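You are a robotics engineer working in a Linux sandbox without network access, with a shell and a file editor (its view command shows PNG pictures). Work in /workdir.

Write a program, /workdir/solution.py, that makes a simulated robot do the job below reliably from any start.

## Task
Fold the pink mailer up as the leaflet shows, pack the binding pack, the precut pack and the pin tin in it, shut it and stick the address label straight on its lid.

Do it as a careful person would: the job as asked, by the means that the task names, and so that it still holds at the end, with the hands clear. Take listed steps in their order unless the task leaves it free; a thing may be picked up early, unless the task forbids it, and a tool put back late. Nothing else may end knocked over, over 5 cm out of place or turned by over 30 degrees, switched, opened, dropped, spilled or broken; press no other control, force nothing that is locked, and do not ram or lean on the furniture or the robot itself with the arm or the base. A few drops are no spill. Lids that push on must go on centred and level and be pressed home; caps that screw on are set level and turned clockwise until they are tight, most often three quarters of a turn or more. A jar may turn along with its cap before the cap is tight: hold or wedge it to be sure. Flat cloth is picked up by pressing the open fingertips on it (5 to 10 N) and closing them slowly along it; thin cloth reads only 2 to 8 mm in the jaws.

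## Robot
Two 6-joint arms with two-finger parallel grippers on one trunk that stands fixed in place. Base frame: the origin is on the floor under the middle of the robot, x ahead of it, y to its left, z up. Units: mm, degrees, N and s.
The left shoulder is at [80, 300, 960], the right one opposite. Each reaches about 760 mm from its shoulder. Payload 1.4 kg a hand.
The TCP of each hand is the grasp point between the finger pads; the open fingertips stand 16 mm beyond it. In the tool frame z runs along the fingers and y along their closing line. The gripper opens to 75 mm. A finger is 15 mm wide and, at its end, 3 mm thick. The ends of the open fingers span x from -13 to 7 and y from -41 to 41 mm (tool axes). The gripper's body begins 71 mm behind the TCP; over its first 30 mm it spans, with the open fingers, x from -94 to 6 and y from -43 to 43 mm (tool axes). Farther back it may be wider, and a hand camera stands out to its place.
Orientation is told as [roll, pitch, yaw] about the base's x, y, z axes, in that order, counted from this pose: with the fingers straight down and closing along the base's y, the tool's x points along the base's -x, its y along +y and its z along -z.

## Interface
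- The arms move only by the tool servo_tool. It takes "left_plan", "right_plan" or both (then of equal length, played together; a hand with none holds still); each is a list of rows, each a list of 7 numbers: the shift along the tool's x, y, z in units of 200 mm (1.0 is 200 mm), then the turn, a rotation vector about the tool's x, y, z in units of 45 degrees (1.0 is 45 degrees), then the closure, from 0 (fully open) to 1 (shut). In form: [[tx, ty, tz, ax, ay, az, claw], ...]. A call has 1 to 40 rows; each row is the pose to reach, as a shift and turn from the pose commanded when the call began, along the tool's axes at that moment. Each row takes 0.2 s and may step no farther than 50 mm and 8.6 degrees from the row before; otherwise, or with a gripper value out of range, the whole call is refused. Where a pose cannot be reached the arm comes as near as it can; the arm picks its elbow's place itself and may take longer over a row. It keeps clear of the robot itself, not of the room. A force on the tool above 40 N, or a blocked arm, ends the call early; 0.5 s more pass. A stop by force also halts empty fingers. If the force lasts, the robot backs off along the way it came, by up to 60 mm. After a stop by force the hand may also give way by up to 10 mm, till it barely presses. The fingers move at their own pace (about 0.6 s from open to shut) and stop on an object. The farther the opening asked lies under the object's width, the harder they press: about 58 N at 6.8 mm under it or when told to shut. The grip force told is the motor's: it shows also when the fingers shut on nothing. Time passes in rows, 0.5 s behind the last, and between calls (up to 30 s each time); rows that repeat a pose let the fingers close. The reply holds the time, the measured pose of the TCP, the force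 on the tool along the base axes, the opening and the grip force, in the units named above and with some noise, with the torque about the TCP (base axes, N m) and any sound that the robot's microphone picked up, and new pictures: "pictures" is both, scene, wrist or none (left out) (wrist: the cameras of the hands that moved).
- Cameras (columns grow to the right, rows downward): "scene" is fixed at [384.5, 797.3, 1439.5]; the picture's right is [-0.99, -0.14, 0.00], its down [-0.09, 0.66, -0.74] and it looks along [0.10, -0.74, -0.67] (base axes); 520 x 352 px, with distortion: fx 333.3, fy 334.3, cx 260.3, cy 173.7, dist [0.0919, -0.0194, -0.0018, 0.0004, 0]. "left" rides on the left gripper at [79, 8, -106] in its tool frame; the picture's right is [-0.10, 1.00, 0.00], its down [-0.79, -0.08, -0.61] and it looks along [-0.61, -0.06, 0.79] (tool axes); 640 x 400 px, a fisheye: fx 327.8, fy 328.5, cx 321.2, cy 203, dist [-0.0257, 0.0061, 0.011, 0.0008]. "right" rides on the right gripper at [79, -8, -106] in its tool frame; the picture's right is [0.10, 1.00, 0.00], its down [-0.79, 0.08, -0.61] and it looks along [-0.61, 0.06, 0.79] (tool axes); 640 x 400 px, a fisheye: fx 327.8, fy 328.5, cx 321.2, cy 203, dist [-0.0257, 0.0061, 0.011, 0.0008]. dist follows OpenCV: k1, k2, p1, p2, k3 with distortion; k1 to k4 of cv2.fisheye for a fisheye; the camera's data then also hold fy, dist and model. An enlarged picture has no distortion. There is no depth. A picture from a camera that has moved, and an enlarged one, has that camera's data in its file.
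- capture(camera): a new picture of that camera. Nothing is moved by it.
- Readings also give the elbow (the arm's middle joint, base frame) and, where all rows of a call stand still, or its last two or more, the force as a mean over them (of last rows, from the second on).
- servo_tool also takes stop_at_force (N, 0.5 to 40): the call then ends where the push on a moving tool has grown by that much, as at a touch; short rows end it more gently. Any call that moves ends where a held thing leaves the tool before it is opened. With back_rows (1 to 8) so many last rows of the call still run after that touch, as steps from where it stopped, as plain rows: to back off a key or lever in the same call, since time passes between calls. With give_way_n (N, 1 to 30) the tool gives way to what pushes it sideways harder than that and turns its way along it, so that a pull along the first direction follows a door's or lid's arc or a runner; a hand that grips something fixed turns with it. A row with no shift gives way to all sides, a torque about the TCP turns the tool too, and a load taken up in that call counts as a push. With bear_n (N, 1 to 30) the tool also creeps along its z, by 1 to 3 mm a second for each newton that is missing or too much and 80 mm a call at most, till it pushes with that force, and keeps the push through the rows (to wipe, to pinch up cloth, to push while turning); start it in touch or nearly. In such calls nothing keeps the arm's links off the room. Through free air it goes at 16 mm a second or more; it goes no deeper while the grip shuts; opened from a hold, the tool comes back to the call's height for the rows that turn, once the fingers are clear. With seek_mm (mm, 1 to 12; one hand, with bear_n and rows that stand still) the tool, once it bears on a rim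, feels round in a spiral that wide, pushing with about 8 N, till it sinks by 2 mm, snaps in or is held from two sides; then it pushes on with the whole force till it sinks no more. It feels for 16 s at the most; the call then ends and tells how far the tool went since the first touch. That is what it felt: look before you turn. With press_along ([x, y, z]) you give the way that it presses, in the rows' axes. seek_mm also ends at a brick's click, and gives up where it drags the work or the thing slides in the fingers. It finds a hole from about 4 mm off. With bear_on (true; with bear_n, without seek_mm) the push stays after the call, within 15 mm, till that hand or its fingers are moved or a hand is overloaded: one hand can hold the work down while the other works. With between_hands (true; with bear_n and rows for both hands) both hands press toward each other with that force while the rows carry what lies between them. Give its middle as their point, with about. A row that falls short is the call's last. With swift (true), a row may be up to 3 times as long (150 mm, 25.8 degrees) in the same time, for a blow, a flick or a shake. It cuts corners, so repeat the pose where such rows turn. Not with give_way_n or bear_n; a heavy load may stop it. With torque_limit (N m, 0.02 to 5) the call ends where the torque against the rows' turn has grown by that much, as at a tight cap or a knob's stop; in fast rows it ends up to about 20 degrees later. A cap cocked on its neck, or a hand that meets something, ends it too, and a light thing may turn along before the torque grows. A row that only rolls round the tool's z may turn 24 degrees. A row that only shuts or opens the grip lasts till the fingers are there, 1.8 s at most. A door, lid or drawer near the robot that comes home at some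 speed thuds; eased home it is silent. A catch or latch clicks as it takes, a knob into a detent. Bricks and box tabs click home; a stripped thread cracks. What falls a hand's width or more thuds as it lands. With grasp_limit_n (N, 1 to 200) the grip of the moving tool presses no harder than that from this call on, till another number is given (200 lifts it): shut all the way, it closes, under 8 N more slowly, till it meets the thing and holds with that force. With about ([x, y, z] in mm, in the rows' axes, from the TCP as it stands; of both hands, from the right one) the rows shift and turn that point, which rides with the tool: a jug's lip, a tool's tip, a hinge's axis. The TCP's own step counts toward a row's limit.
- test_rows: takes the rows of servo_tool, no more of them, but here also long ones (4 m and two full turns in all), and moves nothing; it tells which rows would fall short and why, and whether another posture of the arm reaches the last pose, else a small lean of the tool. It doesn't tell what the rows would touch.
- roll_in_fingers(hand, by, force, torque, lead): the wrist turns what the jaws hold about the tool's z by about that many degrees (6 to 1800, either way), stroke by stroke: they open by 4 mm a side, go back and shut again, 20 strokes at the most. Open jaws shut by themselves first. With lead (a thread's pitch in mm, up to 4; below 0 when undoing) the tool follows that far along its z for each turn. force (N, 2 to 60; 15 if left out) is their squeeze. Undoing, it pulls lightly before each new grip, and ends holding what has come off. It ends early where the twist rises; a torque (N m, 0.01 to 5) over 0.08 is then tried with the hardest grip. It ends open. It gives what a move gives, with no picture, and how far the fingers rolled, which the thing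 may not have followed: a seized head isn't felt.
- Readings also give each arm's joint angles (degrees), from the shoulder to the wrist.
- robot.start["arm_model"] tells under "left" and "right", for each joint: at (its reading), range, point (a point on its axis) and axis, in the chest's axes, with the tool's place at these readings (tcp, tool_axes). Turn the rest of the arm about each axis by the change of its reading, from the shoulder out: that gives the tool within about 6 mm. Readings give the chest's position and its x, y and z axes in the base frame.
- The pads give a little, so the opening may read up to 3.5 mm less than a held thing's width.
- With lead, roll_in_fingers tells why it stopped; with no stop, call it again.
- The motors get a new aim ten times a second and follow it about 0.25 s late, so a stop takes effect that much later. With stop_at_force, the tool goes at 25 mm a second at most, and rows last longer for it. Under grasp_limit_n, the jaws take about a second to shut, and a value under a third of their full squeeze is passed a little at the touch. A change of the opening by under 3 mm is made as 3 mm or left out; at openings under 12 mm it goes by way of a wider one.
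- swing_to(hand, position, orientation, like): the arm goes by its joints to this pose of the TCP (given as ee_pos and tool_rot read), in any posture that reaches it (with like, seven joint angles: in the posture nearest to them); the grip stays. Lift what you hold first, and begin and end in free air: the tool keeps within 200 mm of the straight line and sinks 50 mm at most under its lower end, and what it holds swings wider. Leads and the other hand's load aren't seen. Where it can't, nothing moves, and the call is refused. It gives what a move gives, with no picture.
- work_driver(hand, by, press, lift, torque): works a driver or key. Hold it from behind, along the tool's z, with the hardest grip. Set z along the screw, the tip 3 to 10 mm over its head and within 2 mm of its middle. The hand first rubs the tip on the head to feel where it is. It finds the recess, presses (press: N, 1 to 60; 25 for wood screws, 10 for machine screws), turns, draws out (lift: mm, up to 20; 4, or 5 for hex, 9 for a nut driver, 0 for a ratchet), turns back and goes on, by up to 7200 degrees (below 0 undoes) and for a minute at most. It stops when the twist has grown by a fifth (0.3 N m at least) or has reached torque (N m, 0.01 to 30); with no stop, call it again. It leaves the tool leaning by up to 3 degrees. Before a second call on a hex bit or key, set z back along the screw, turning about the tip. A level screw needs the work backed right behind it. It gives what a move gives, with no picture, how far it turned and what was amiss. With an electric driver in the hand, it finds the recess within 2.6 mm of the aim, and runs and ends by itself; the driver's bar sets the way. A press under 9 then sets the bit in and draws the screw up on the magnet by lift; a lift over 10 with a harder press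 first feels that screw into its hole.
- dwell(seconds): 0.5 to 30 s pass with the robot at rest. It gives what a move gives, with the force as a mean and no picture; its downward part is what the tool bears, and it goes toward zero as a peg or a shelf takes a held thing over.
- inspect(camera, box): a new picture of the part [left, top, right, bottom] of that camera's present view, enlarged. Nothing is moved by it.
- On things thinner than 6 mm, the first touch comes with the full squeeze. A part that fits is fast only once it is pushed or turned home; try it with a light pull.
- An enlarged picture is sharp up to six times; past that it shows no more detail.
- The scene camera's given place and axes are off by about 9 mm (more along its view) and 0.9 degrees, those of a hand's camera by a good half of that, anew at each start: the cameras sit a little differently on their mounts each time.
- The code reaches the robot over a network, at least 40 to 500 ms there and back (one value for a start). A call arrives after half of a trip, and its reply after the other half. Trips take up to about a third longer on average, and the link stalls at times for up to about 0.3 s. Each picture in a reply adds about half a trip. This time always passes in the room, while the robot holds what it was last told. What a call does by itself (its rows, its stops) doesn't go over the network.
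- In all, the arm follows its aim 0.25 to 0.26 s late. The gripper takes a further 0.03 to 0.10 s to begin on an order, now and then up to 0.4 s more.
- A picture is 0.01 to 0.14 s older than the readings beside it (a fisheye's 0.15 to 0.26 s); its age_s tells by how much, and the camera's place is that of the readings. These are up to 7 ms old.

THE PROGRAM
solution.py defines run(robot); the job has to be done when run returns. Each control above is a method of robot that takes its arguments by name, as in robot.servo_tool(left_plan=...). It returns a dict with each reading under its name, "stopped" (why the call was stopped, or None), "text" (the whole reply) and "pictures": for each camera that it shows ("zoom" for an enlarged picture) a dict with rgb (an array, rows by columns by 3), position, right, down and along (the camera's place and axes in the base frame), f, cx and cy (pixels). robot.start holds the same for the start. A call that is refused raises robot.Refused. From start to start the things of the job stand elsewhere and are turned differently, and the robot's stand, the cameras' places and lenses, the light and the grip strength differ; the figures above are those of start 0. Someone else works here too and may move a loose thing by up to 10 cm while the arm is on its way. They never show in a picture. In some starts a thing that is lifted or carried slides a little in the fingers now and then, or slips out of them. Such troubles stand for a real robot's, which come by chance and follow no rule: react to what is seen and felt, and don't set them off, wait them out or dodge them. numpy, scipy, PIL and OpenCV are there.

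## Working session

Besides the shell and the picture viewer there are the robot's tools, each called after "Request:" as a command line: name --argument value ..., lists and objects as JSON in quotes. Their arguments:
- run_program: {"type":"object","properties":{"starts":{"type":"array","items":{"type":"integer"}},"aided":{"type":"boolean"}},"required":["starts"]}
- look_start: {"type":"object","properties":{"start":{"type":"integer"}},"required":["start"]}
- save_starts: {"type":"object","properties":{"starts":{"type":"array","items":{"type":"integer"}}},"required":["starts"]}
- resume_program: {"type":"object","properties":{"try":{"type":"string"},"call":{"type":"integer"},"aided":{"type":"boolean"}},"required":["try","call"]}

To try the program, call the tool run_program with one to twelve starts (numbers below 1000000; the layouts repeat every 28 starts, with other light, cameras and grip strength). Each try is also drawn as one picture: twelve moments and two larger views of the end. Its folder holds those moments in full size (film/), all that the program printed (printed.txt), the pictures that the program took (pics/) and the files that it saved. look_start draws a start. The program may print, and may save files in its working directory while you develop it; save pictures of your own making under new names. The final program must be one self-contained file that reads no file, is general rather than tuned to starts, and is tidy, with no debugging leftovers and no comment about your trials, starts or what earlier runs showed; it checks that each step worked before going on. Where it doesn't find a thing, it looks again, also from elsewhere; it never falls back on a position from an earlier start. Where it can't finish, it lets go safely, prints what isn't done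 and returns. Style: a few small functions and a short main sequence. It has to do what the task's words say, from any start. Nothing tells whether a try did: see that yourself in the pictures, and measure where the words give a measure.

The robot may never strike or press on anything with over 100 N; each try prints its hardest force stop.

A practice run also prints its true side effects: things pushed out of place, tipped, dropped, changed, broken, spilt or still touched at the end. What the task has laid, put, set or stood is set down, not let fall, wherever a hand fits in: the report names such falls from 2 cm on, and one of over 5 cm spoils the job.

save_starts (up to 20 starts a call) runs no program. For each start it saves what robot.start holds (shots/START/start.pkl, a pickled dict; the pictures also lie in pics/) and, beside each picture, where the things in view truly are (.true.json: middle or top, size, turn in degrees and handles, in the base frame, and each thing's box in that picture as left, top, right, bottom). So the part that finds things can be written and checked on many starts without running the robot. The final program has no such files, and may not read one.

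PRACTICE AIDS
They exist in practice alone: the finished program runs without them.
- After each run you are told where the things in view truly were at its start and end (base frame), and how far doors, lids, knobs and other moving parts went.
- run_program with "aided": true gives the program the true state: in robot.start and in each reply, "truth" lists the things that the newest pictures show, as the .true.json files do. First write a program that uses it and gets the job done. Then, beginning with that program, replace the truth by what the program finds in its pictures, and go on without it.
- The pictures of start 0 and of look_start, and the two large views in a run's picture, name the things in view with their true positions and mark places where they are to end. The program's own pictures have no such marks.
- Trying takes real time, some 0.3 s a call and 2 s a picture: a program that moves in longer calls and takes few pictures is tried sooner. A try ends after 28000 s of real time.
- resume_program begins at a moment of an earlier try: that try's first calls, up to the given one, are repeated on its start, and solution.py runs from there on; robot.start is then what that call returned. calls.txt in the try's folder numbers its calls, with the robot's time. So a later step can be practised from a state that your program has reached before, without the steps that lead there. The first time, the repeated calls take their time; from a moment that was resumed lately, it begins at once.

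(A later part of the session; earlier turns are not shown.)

```bash
cd /workdir && wc -l final/*.py && ls tools exp | head -100
```

```text
  127 final/a_math.py
  110 final/b_arm.py
  116 final/c_mailer.py
  219 final/d_rig.py
  127 final/dev.py
   93 final/e_view.py
  180 final/f_see.py
  112 final/g_calibrate.py
  151 final/h_bench.py
  134 final/i_poses.py
  100 final/j_plan.py
  182 final/k_packs.py
  267 final/l_walls.py
  134 final/m_lid.py
  130 final/n_label.py
   57 final/z_main.py
 2239 total
exp:
cal.py
e1.py
e10.py
e11.py
e12.py
e13.py
e14.py
e15.py
e16.py
e17.py
e18.py
e19.py
e2.py
e20.py
e21.py
e22.py
e23.py
e24.py
e25.py
e26.py
e27.py
e28.py
e29.py
e3.py
e30.py
e31.py
e32.py
e4.py
e5.py
e6.py
e7.py
e8.py
e9.py
f0.py
f1.py
f2.py
f3.py
steps.py
steps2.py
steps3.py
steps4.py
steps_old.py

tools:
b.sh
calib1.py
calib2.py
calib3.py
common.py
design.py
dry.py
ed.py
edges.py
fails.sh
fit0.py
hands.py
hist.py
lp.py
mk.sh
mkcal.py
montage.py
o.sh
off.py
out.sh
plot.py
prof.py
selfcol.py
selfcol2.py
side.py
stiff.py
tops.py
trace.py
truths.py
tune.py
x.sh
```

```bash
cd /workdir && cat final/a_math.py final/b_arm.py final/c_mailer.py
```

```text
"""Folds a flat mailer into a box, packs it, shuts it and labels it.

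Lengths are in mm, angles in degrees and forces in N. A pose is a 4 x 4 matrix. The mailer's own frame has its
origin under the middle of its floor, u to its right and v towards its lid.
"""
import contextlib
import functools
import itertools

import cv2
import numpy as np
from scipy.optimize import least_squares
from scipy.spatial import cKDTree
from scipy.spatial.transform import Rotation

TABLE = 740.0
FEEDER, LID = 75, 62  # the heights of the label's feeder and of the shut box
X, Y, UP = XYZ = np.eye(3)
EYE = np.eye(4)
DOWN = np.diag([-1.0, 1.0, -1.0])


class Failed(Exception):
    """A step did not work."""


# ---------------------------------------------------------------- poses

def vec(*a):
    return np.array(a, float)


def norm(v):
    return np.linalg.norm(v, axis=-1)


def unit(v):
    return np.asarray(v, float) / np.maximum(norm(v), 1e-9)[..., None]


def sin(deg):
    return np.sin(np.radians(deg))


def cos(deg):
    return np.cos(np.radians(deg))


def heading(v):
    return np.degrees(np.arctan2(v[..., 1], v[..., 0]))


def wrapped(deg, period=360):
    return (deg + period / 2) % period - period / 2


def rot(axis, deg):
    x, y, z = axis
    K = np.array([[0, -z, y], [z, 0, -x], [-y, x, 0]])
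    deg = np.asarray(deg, float)[..., None, None]
    return XYZ + sin(deg) * K + (1 - cos(deg)) * (K @ K)


def rotvec(R):
    return np.degrees(Rotation.from_matrix(R).as_rotvec())


def pose(p=(0, 0, 0), R=XYZ):
    p = np.asarray(p, float)
    T = np.zeros(np.broadcast_shapes(p.shape[:-1], R.shape[:-2]) + (4, 4))
    T[..., :3, :3], T[..., :3, 3], T[..., 3, 3] = R, p, 1
    return T


def nudge(x):
    """The pose that shifts by x[:3] and turns by the rotation vector x[3:]."""
    return pose(x[..., :3], Rotation.from_rotvec(np.radians(x[..., 3:6])).as_matrix())


def change(A, B):
    """The nudge that leads from pose A to pose B."""
    D = inv(A) @ B
    return np.concatenate([D[..., :3, 3], rotvec(D[..., :3, :3])], -1)


def inv(T):
    return np.linalg.inv(T)


def apply(T, p):
    p = np.asarray(p, float)
    if p.ndim == 1:
        return T[..., :3, :3] @ p + T[..., :3, 3]
    return p @ np.swapaxes(T[..., :3, :3], -1, -2) + T[..., None, :3, 3]


def about(p, axis, deg):
    R = rot(axis, deg)
    return pose(p - R @ np.asarray(p, float), R)


def lying(x, y, yaw):
    """The pose of a thing on the table."""
    return pose(np.stack(np.broadcast_arrays(x, y, TABLE), -1), rot(UP, yaw))


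def yaw_of(T):
    return heading(T[..., :2, 0])


def between(A, B, t, centre=(0, 0, 0)):
    """Part of the way from A to B, with the given point on a straight line."""
    C = pose(centre)
    return A @ C @ nudge(np.multiply.outer(t, change(A @ C, B @ C))) @ inv(C)


def lifted(T, height):
    return pose(np.multiply.outer(height, UP)) @ T


def backed(T, way):
    return T @ pose(np.multiply.outer(way, -UP))


def grid(*ranges):
    return np.stack(np.meshgrid(*ranges, indexing='ij'), -1).reshape(-1, len(ranges))


# ---------------------------------------------------------------- the arms' geometry

TIP = vec(1, 0, 18)
WRIST = vec(-44, 0, -166.3)
Q_LOW = vec(-148, -88, 2, -88, 2, -118)
Q_HIGH = vec(173, 118, 175, 88, 178, 118)
Q_MIDDLE = vec(35, 35, 90, 45, 90, 0)
STIFFNESS = vec(80, 80, 80, 15, 10, 10)
# Balls (centre, radius) that cover the hand, in the tool frame, and the arm's links, with all joints at zero.
HAND_BALLS = np.array([
    (0, 0, 8, 9), (-20, 0, -30, 18), (-10, 30, -70, 15), (-10, -30, -70, 15), (-85, 32, -68, 14), (-85, -32, -68, 14),
    (-48, 25, -70, 18), (-48, -25, -70, 18), (-44, 0, -110, 29), (82, 0, -120, 22), (35, 0, -112, 12), (*WRIST, 33)])
LINK_BALLS = np.array([
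    (-15, 0, 1543, 28), (-50, 0, 1543, 32), (-50, 0, 1518, 32), (20, 14, 1473, 36), (20, -14, 1473, 36),
    (32, 0, 1420, 30), (46, 0, 1362, 30), (63, 0, 1294, 32), (80, 0, 1224, 42), (80, 0, 1140, 36), (80, 0, 1060, 36)])
BALL_LINKS = [3, 3, 3, 3, 3, 2, 2, 2, 2, 1, 1]
RADII = np.r_[HAND_BALLS[:, 3], LINK_BALLS[:, 3]]


def axes(z, y):
    """The orientation with this z axis and its y axis nearest to y."""
    x = unit(np.cross(y, z))
    return np.column_stack([x, np.cross(unit(z), x), unit(z)])


def lean(towards, tilt, roll=0, rake=0):
    """Fingers that point down, tilted towards a heading, rolled about themselves and raked in their own plane."""
    return rot(UP, towards) @ rot(Y, -np.asarray(tilt)) @ rot(UP, roll) @ DOWN @ rot(Y, -np.asarray(rake))


def at(p, R, point=TIP):
    """The tool pose with orientation R that brings a point of the tool to p."""
    return pose(p - R @ point, R)


def finger(y):
    """The end of the finger whose pad lies at y in the tool frame."""
    return TIP + y * Y


class Arm:
    """Kinematics of one arm; side is 1 for the left and -1 for the right."""

    def __init__(self, side):
        self.side, self.trunk = side, EYE
        self.mount = vec(0, 300 * side, 0)
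        self.points = self.mount + [(60, 0, 919), (80, 0, 960), (80, 0, 1224), (20, 0, 1469), (20, 0, 1543), (20, 0, 1543)]
        self.axes = np.array([-side * UP, Y, Y, Y, -side * X, Y])
        self.tool = pose((64, 133.7 * side, 1543), rot(X, 90 * side))

    def links(self, q):
        turns = [about(p, a, q[..., k]) for k, (p, a) in enumerate(zip(self.points, self.axes))]
        return self.trunk @ np.stack(list(itertools.accumulate(turns, np.matmul)), -3)

    def forward(self, q):
        return self.links(q)[..., 5, :, :] @ self.tool

    def solve(self, T):
        """The joint angles for a tool pose, and their margin to the limits (below 0: out of reach)."""
        T = inv(self.trunk) @ T
        w = apply(T, WRIST) - self.mount - (60, 0, 960)
        turn = heading(w)
        R = rot(UP, -turn) @ T[..., :3, :3]
        pitch = heading(R[..., [2, 0], 2])
        out = np.hypot(w[..., 0], w[..., 1]) - 20 - 74 * sin(pitch)
        up = w[..., 2] - 74 * cos(pitch)
        span, upper, fore, crook = np.hypot(out, up), 264.0, 252.24, 13.76
        bend = np.degrees(np.arccos(np.clip((span ** 2 - upper ** 2 - fore ** 2) / (2 * upper * fore), -1, 1)))
        shoulder = np.degrees(np.arctan2(out, up) - np.arctan2(fore * sin(bend), upper + fore * cos(bend)))
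        swivel = np.degrees(np.arccos(np.clip(-self.side * R[..., 1, 2], -1, 1)))
        roll = self.side * heading((rot(Y, -pitch) @ R)[..., 0, :2])
        q = np.stack([-self.side * turn, shoulder, bend + crook, wrapped(pitch - shoulder - bend - crook), swivel, roll], -1)
        return q, np.minimum(self.margin(q), (upper + fore - 6 - span) / 2)

    def margin(self, q):
        return np.minimum(q - Q_LOW, Q_HIGH - q).min(-1)

    def balls(self, q):
        links = self.links(q)
        centres = np.c_[LINK_BALLS[:, :3] + self.mount, np.ones(len(LINK_BALLS))]
        arm = (links[..., BALL_LINKS, :3, :] @ centres[:, :, None])[..., 0]
        return np.concatenate([apply(links[..., 5, :, :] @ self.tool, HAND_BALLS[:, :3]), arm], -2)

    def jacobian(self, q, point):
        """How a point of the tool moves with each joint, in mm per radian."""
        links = self.links(q)
        axis = (links[:, :3, :3] @ self.axes[:, :, None])[..., 0]
        origin = (links[:, :3, :3] @ self.points[:, :, None])[..., 0] + links[:, :3, 3]
        return np.cross(axis, apply(links[5] @ self.tool, point) - origin)

    def loaded(self, T, force, point=TIP):
        """The pose to aim at so that the soft arm, with its tool at T, pushes with this force."""
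        q = self.solve(T)[0]
        return self.forward(q + np.degrees(self.jacobian(q, point) @ force / 1000 / STIFFNESS))

    def compliance(self, T, point):
        J = self.jacobian(self.solve(T)[0], point)
        return J.T @ (J / STIFFNESS[:, None]) / 1000


def stand_gap(shapes):
    """How far the arm stays from the robot's stand: a slab, with a post under each end."""
    x, y, z = np.moveaxis(shapes, -1, 0)
    return (np.hypot(np.maximum(x - 160, 0), np.maximum(z - 875, np.maximum(815 - z, 0) * (abs(y) < 320))) - RADII).min((-1, -2))


def arm_gap(a, b):
    return (norm(a[..., :, None, :] - b[..., None, :, :]) - RADII[:, None] - RADII).min((-1, -2, -3))


# ---------------------------------------------------------------- the mailer

def mirrored(half):
    return half + [(-u, v) for u, v in half[::-1] if u]


def cut_pattern():
    """name -> (parent, point on the crease, way the panel lies from it, outline), as the blank lies flat."""
    panels = {
        'floor': (None, (0, 0), (0, 1), mirrored([(93.3, -58.5), (93.3, 58.5)])),
        'front': ('floor', (0, -58.5), (0, -1), mirrored([(0, -109.3), (7, -112.5), (10.2, -119.7), (90.6, -119.7), (91, -58.5)])),
        'back': ('floor', (0, 58.5), (0, 1), mirrored([(91, 58.5), (90.6, 120.5)])),
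        'lid': ('back', (0, 120.5), (0, 1), mirrored([(85, 120.5), (85, 235.1)])),
        'tuck': ('lid', (0, 235.1), (0, 1), mirrored([(81, 235.1), (80.5, 273.6), (75.6, 283.6), (64.9, 291.2)]))}
    ear = [(91, 60.5), (139, 59.8), (144.8, 64.2), (144.7, 102.5), (120.3, 116.2), (91, 118.4)]
    wing = [(85, 121.5), (102.2, 127.3), (116.2, 138.5), (130.9, 157.3), (138.7, 172.6), (138.4, 211.2), (85, 230)]
    for side, s in (('left ', -1), ('right ', 1)):
        for name, parent, crease, outline in (
                ('outer', 'floor', 93.3, [(93.3, -59.2), (155.4, -59.2), (155.4, 59.2), (93.3, 59.2)]),
                ('top', side + 'outer', 155.4, [(155.4, -56.3), (160.1, -56.3), (160.1, 56.3), (155.4, 56.3)]),
                ('inner', side + 'top', 160.1, [(160.1, -56.1), (220, -53.2), (220, 53.2), (160.1, 56.1)]),
                ('front ear', 'front', 91, [(u, -v) for u, v in ear]),
                ('back ear', 'back', 91, ear),
                ('wing', 'lid', 85, wing)):
            panels[side + name] = (parent, (s * crease, 0), (s, 0), [(s * u, v) for u, v in outline])
    return panels


def panel_map():
    """The index of the panel at each half millimetre of the blank, -1 beside it."""
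    image = np.full((1200, 1200), -1, np.int16)
    for k, panel in enumerate(PANELS.values()):
        cv2.fillPoly(image, [np.int32(np.round(2 * np.array(panel[3]) + 600))], k)
    return image


def panel_at(p):
    cell = np.clip(np.round(2 * p[..., :2] + 600), 0, 1199).astype(int)
    return PANEL_MAP[cell[..., 1], cell[..., 0]]


def rim_points(spacing=5):
    """Points along all panels' edges: their panel, their place and the way out of the panel."""
    rows = []
    for k, panel in enumerate(PANELS.values()):
        corners = np.array(panel[3], float)
        turning = np.sign(cv2.contourArea(np.float32(corners), True))
        for a, b in zip(corners, np.roll(corners, -1, 0)):
            n = int(norm(b - a) / spacing)
            out = turning * unit((b - a)[::-1] * (1, -1))
            rows += [(k, *(a + (b - a) * (i + 0.5) / n), 1, *out, 0) for i in range(n)]
    rows = np.array(rows)
    return rows[:, 0].astype(int), rows[:, 1:4], rows[:, 4:]


def folded(angles):
    """Where each panel's flat points go, in the mailer's frame, when the creases stand at these angles."""
    frames = {None: EYE}
    for name, (parent, point, (u, v), _) in PANELS.items():
        frames[name] = frames[parent] @ about((*point, 1), (v, -u, 0), angles.get(name, 0))
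    return np.array([frames[name] for name in PANELS])


def placed(frames, panel, points):
    return np.einsum('nij,nj->ni', frames[panel, :3, :3], points) + frames[panel, :3, 3]


def panel_frame(name, angles):
    return folded(angles)[NAMES.index(name)]


def surface(angles):
    return placed(folded(angles), panel_at(SURFACE), SURFACE)


PANELS = cut_pattern()
NAMES = list(PANELS)
PANEL_MAP = panel_map()
RIM_PANEL, RIM, RIM_OUT = rim_points()
SURFACE = np.vstack([grid(np.arange(-216, 217, 12), np.arange(-114, 292, 12), [1]), (RIM - 1.5 * RIM_OUT)[::3]])
SURFACE = SURFACE[panel_at(SURFACE) >= 0]
HEART = vec(0, 55, 0)


class Crease:
    """A crease, in the mailer's frame; angles count from the flat flap towards the side it folds to."""

    def __init__(self, name, along, angles):
        parent, point, (u, v), _ = PANELS[name]
        F = panel_frame(parent, angles)
        self.origin = apply(F, vec(*point, 1) + along * vec(abs(v), abs(u), 0))
        self.flat, self.normal = F[:3, :3] @ (u, v, 0), F[:3, 2]

    def way(self, angle):
        return self.flat * cos(angle) + self.normal * sin(angle)

    def point(self, out, up):
        return self.origin + self.flat * out + self.normal * up

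    def arc(self, angle, radius, behind=0):
        return self.origin + self.way(angle) * radius - self.way(angle + 90) * behind


class Mailer:
    """What is known of the mailer: its pose, its creases' angles, and how far off these may be."""

    def __init__(self, M):
        self.M, self.angles, self.doubts = M, dict.fromkeys(NAMES[1:], 0.0), {}

    def expect(self, angles, doubt):
        self.angles, self.doubts = self.angles | angles, self.doubts | dict.fromkeys(angles, doubt)

    def points(self):
        return apply(self.M, surface(self.angles))
```

```bash
cd /workdir && cat final/d_rig.py
```

```text
# ---------------------------------------------------------------- moving the hands

class Hand(Arm):
    """One arm with its gripper. Poses are true ones; its flaws tell how they differ from the motors' readings."""

    def __init__(self, rig, name, side):
        super().__init__(side)
        self.rig, self.name = rig, name
        self.motors, self.flaws = Arm(side), np.zeros(18)
        self.aim, self.gap = self.reading(), self.opening()
        self.camera = inv(self.aim) @ camera_pose(rig.reply['pictures'][name])
        self.hold, self.grip, self.load = None, EYE, None

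    @property
    def other(self):
        return self.rig.hand(-self.side)

    def reading(self):
        turn = Rotation.from_euler('xyz', self.rig.reply[self.name + '_tool_rot'], degrees=True)
        return pose(self.rig.reply[self.name + '_ee_pos'], turn.as_matrix() @ DOWN)

    def opening(self):
        return self.rig.reply[self.name + '_finger_gap']

    def joints(self, motor_pose=None):
        q = self.motors.solve(self.reading() if motor_pose is None else motor_pose)[0]
        return q + slack(q, self.flaws)

    def motor_joints(self, q):
        return q - slack(q - slack(q, self.flaws), self.flaws)

    def margin(self, q):
        return self.motors.margin(self.motor_joints(q))

    def shapes(self, q):
        """The arm's balls as they truly lie, and as the robot, which keeps clear of itself, believes them to."""
        return np.stack([self.balls(q), self.motors.balls(self.motor_joints(q))], -3)

    def room(self, q, gap, things, load=0):
        """How far the arm and its load stay from the table and from a tree of points, and how far from the stand."""
        fingers = [(0, y, z) for y in (gap / 2 + 2, -gap / 2 - 2) for z in (10, -20)] + [(-45, 0, -35), (0, 0, 10)]
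        shapes, radii = self.shapes(q), np.r_[RADII[1:], 7, 12, 7, 12, 20, load or -99]
        centres = np.concatenate([shapes[..., 0, 1:, :], apply(self.forward(q), fingers)], -2)
        away = np.minimum(things.query(centres, distance_upper_bound=150)[0], 150)
        return (centres[..., 2] - TABLE - radii).min(-1), (away - radii).min(-1), stand_gap(shapes)

    def pose(self):
        return self.forward(self.joints())

    def target(self):
        return self.forward(self.joints(self.aim))

    def motor_pose(self, T):
        q, margin = self.solve(T)
        if margin < -4:
            raise Failed(f'the {self.name} hand cannot reach its work')
        return self.motors.forward(self.motor_joints(q))

    def move(self, *stops, **options):
        return self.rig.move({self: stops}, **options)

    def set_gap(self, gap, hold=2, **options):
        return self.move((self.target(), gap), hold=hold, **options)

    def pinch(self, force):
        """Shuts the fingers where they are; returns the thickness of what they hold."""
        self.set_gap(0, hold=6, grasp_limit_n=force)
        return self.opening()

    def settle(self):
        """Tells the robot the aimed pose outright, so that small steps do not add up to an error."""
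        turn = Rotation.from_matrix(self.aim[:3, :3] @ DOWN).as_euler('xyz', degrees=True)
        try:
            self.rig.call('swing_to', hand=self.name, position=self.aim[:3, 3].tolist(), orientation=turn.tolist())
        except self.rig.robot.Refused:
            pass

    def steer(self, stops, frame=EYE, push=None, limit=4, within=99, point=TIP, **options):
        """Follows stops (pose, gap, directions); the push along the directions grows until the tool keeps up."""
        push = np.zeros(len(stops[0][2])) if push is None else push
        for T, gap, ways in stops:
            for _ in range(4):
                F = frame() if callable(frame) else frame
                D = np.asarray(ways) @ F[:3, :3].T
                self.move((self.loaded(F @ T, push @ D, point), gap), **options)
                lag = D @ (apply(F @ T, point) - apply(self.pose(), point))
                push = push + 0.7 * np.linalg.solve(D @ self.compliance(F @ T, point) @ D.T, lag)
                push *= min(1, limit / (norm(push) + 1e-9))
                if norm(lag) < within:
                    break
        return push

    def reach(self, T, within=2, **options):
        self.steer([(T, self.gap, XYZ)], limit=3, within=within, hold=1, **options)

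    def travel(self, T, gap=None, load=0):
        """Goes through free air to T, round whatever is in the way; load is the radius of what the hand carries."""
        gap = self.gap if gap is None else gap
        postures = find_route(self, self.joints(self.aim), self.solve(T)[0], max(gap, self.gap), load)
        self.move(*[(P, gap) for P in self.forward(postures[1:-1])], (T, gap), step=45, careful=load > 0)
        self.settle()

    def rest(self):
        T = at((70, 540 * self.side, 955), lean(88 * self.side, 0))
        if norm(change(self.target(), T)) > 30:
            self.travel(T)


def slack(q, flaws):
    return flaws[:6] + flaws[12:] * np.radians(q - Q_MIDDLE)


class Rig:
    """The robot, and what it knows of its workplace."""

    def __init__(self, robot):
        self.robot, self.reply, self.heard = robot, robot.start, ''
        self.hands = self.left, self.right = Hand(self, 'left', 1), Hand(self, 'right', -1)
        self.scene = View(robot.start['pictures']['scene'])
        self.scene_flaws, self.trunk_flaws = np.zeros(6), np.zeros(3)
        self.tints, self.sightings = {}, []
        self.box = self.bench = None
        self.packs, self.places = new_packs(), {}

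    def hand(self, side):
        return self.left if side > 0 else self.right

    def loose_packs(self):
        return [pack for pack in self.packs if pack.T is not None]

    def things(self, *but):
        """A tree of points on all that stands in the hands' way."""
        known = [self.box, self.bench, *self.loose_packs()]
        points = np.vstack([(0, 0, 0)] + [thing.points() for thing in known if thing and thing not in but])
        return cKDTree(points[abs(points[:, 2] - TABLE) > 5])

    def call(self, tool, **arguments):
        reply = getattr(self.robot, tool)(**arguments)
        if 'left_ee_pos' in reply:
            self.reply = reply
        self.heard += reply.get('heard') or ''
        return reply

    def wait(self, seconds):
        self.call('dwell', seconds=seconds)

    def move(self, paths, step=25, hold=0, careful=False, **options):
        """Moves hands together along their stops, each a pose or (pose, gap); careful: a lost hold is a failure."""
        ends = {}
        for hand, stops in paths.items():
            stops = [s if isinstance(s, tuple) else (s, hand.gap) for s in stops]
            ends[hand] = [(hand.motor_pose(T), gap) for T, gap in stops]
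        rows = in_rows(ends, step, hold)
        for _ in range(40):
            count = self.play({hand: r[:40] for hand, r in rows.items()}, options)
            lost = self.reply['stopped']
            if lost:
                kept = {hand: [(hand.aim, hand.gap)] * len(next(iter(rows.values()))) for hand in self.hands}
                for hand in self.hands:
                    hand.aim = hand.reading()
                if careful or 'held thing' not in lost:
                    raise Failed(lost)
                rows = in_rows({hand: r[count - 1:] for hand, r in (kept | rows).items()}, 45, 0)
            else:
                rows = {hand: r[count:] for hand, r in rows.items()}
            if not all(rows.values()):
                return

    def play(self, rows, options):
        """Plays up to 40 rows; returns how many were begun."""
        plans = {}
        for hand, stops in rows.items():
            steps = change(hand.aim, np.array([T for T, _ in stops])) / (200, 200, 200, 45, 45, 45)
            plans[hand.name + '_plan'] = np.c_[steps, [np.clip(1 - gap / 75, 0, 1) for _, gap in stops]].tolist()
            hand.aim, hand.gap = stops[-1]
        reply = self.call('servo_tool', **plans, **options)
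        for hand in rows:
            if any(key.startswith(hand.name + ' hand out of reach') for key in reply):
                hand.aim = hand.reading()
                raise Failed(f'the {hand.name} hand fell short of its way')
        words = (reply['stopped'] or '').split()
        return int(words[words.index('row') + 1].rstrip(':')) if 'row' in words else len(stops)


def in_rows(ends, step, hold):
    """Cuts the hands' stops into rows that are short enough for the robot."""
    starts = {hand: [(hand.aim, hand.gap)] + stops[:-1] for hand, stops in ends.items()}
    legs = {hand: change(*(np.array([T for T, _ in stops]) for stops in (starts[hand], ends[hand]))) for hand in ends}
    turn = 8.4 if step > 40 else 7
    counts = np.max([np.maximum(norm(d[:, :3]) / step, norm(d[:, 3:]) / turn) for d in legs.values()], 0).astype(int) + 1
    rows = {hand: [(T @ nudge(d * i / n), gap + (last - gap) * i / n)
                   for (T, gap), (_, last), d, n in zip(starts[hand], ends[hand], legs[hand], counts) for i in range(1, n + 1)]
            for hand in ends}
    return {hand: r + r[-1:] * hold for hand, r in rows.items()}


def find_route(hand, first, last, gap, load):
    """Postures that lead from one to another, clear of the table, what is on it, the stand and the other arm."""
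    things, other = hand.rig.things(), hand.other.shapes(hand.other.joints())

    def judge(vias):
        ends = [first, *np.clip(vias, Q_LOW + 8, Q_HIGH - 8).reshape(-1, 6), last]
        q = np.vstack([first] + [np.linspace(a, b, int(abs(b - a).max() / 3.5) + 2)[1:] for a, b in zip(ends, ends[1:])])
        room, tool = np.min([*hand.room(q, gap, things, load), arm_gap(hand.shapes(q), other)], 0), hand.forward(q)
        wanted = np.minimum(*(room[k] + 0.2 * norm(tool[:, :3, 3] - tool[k, :3, 3]) for k in (0, -1)))
        return (room - np.minimum(wanted, 25)).min(), q

    drawn, chance = vec(0, -22, 8, 10, 0, 0), np.random.default_rng(0)
    plain = [np.empty((0, 6)), [first + drawn, last + drawn], [first + drawn], [last + drawn]]
    wider = ([q + k * drawn + chance.normal(0, 5 * k, 6) * (1, 0.6, 1.5, 2, 2, 2) for q in (first, last)]
             for k in np.linspace(0.5, 3, 150))
    best = (-np.inf, None)
    for vias in itertools.chain(plain, wider):
        best = max(best, judge(np.array(vias)), key=lambda route: route[0])
        if best[0] > -4:
            break
    return best[1]
```

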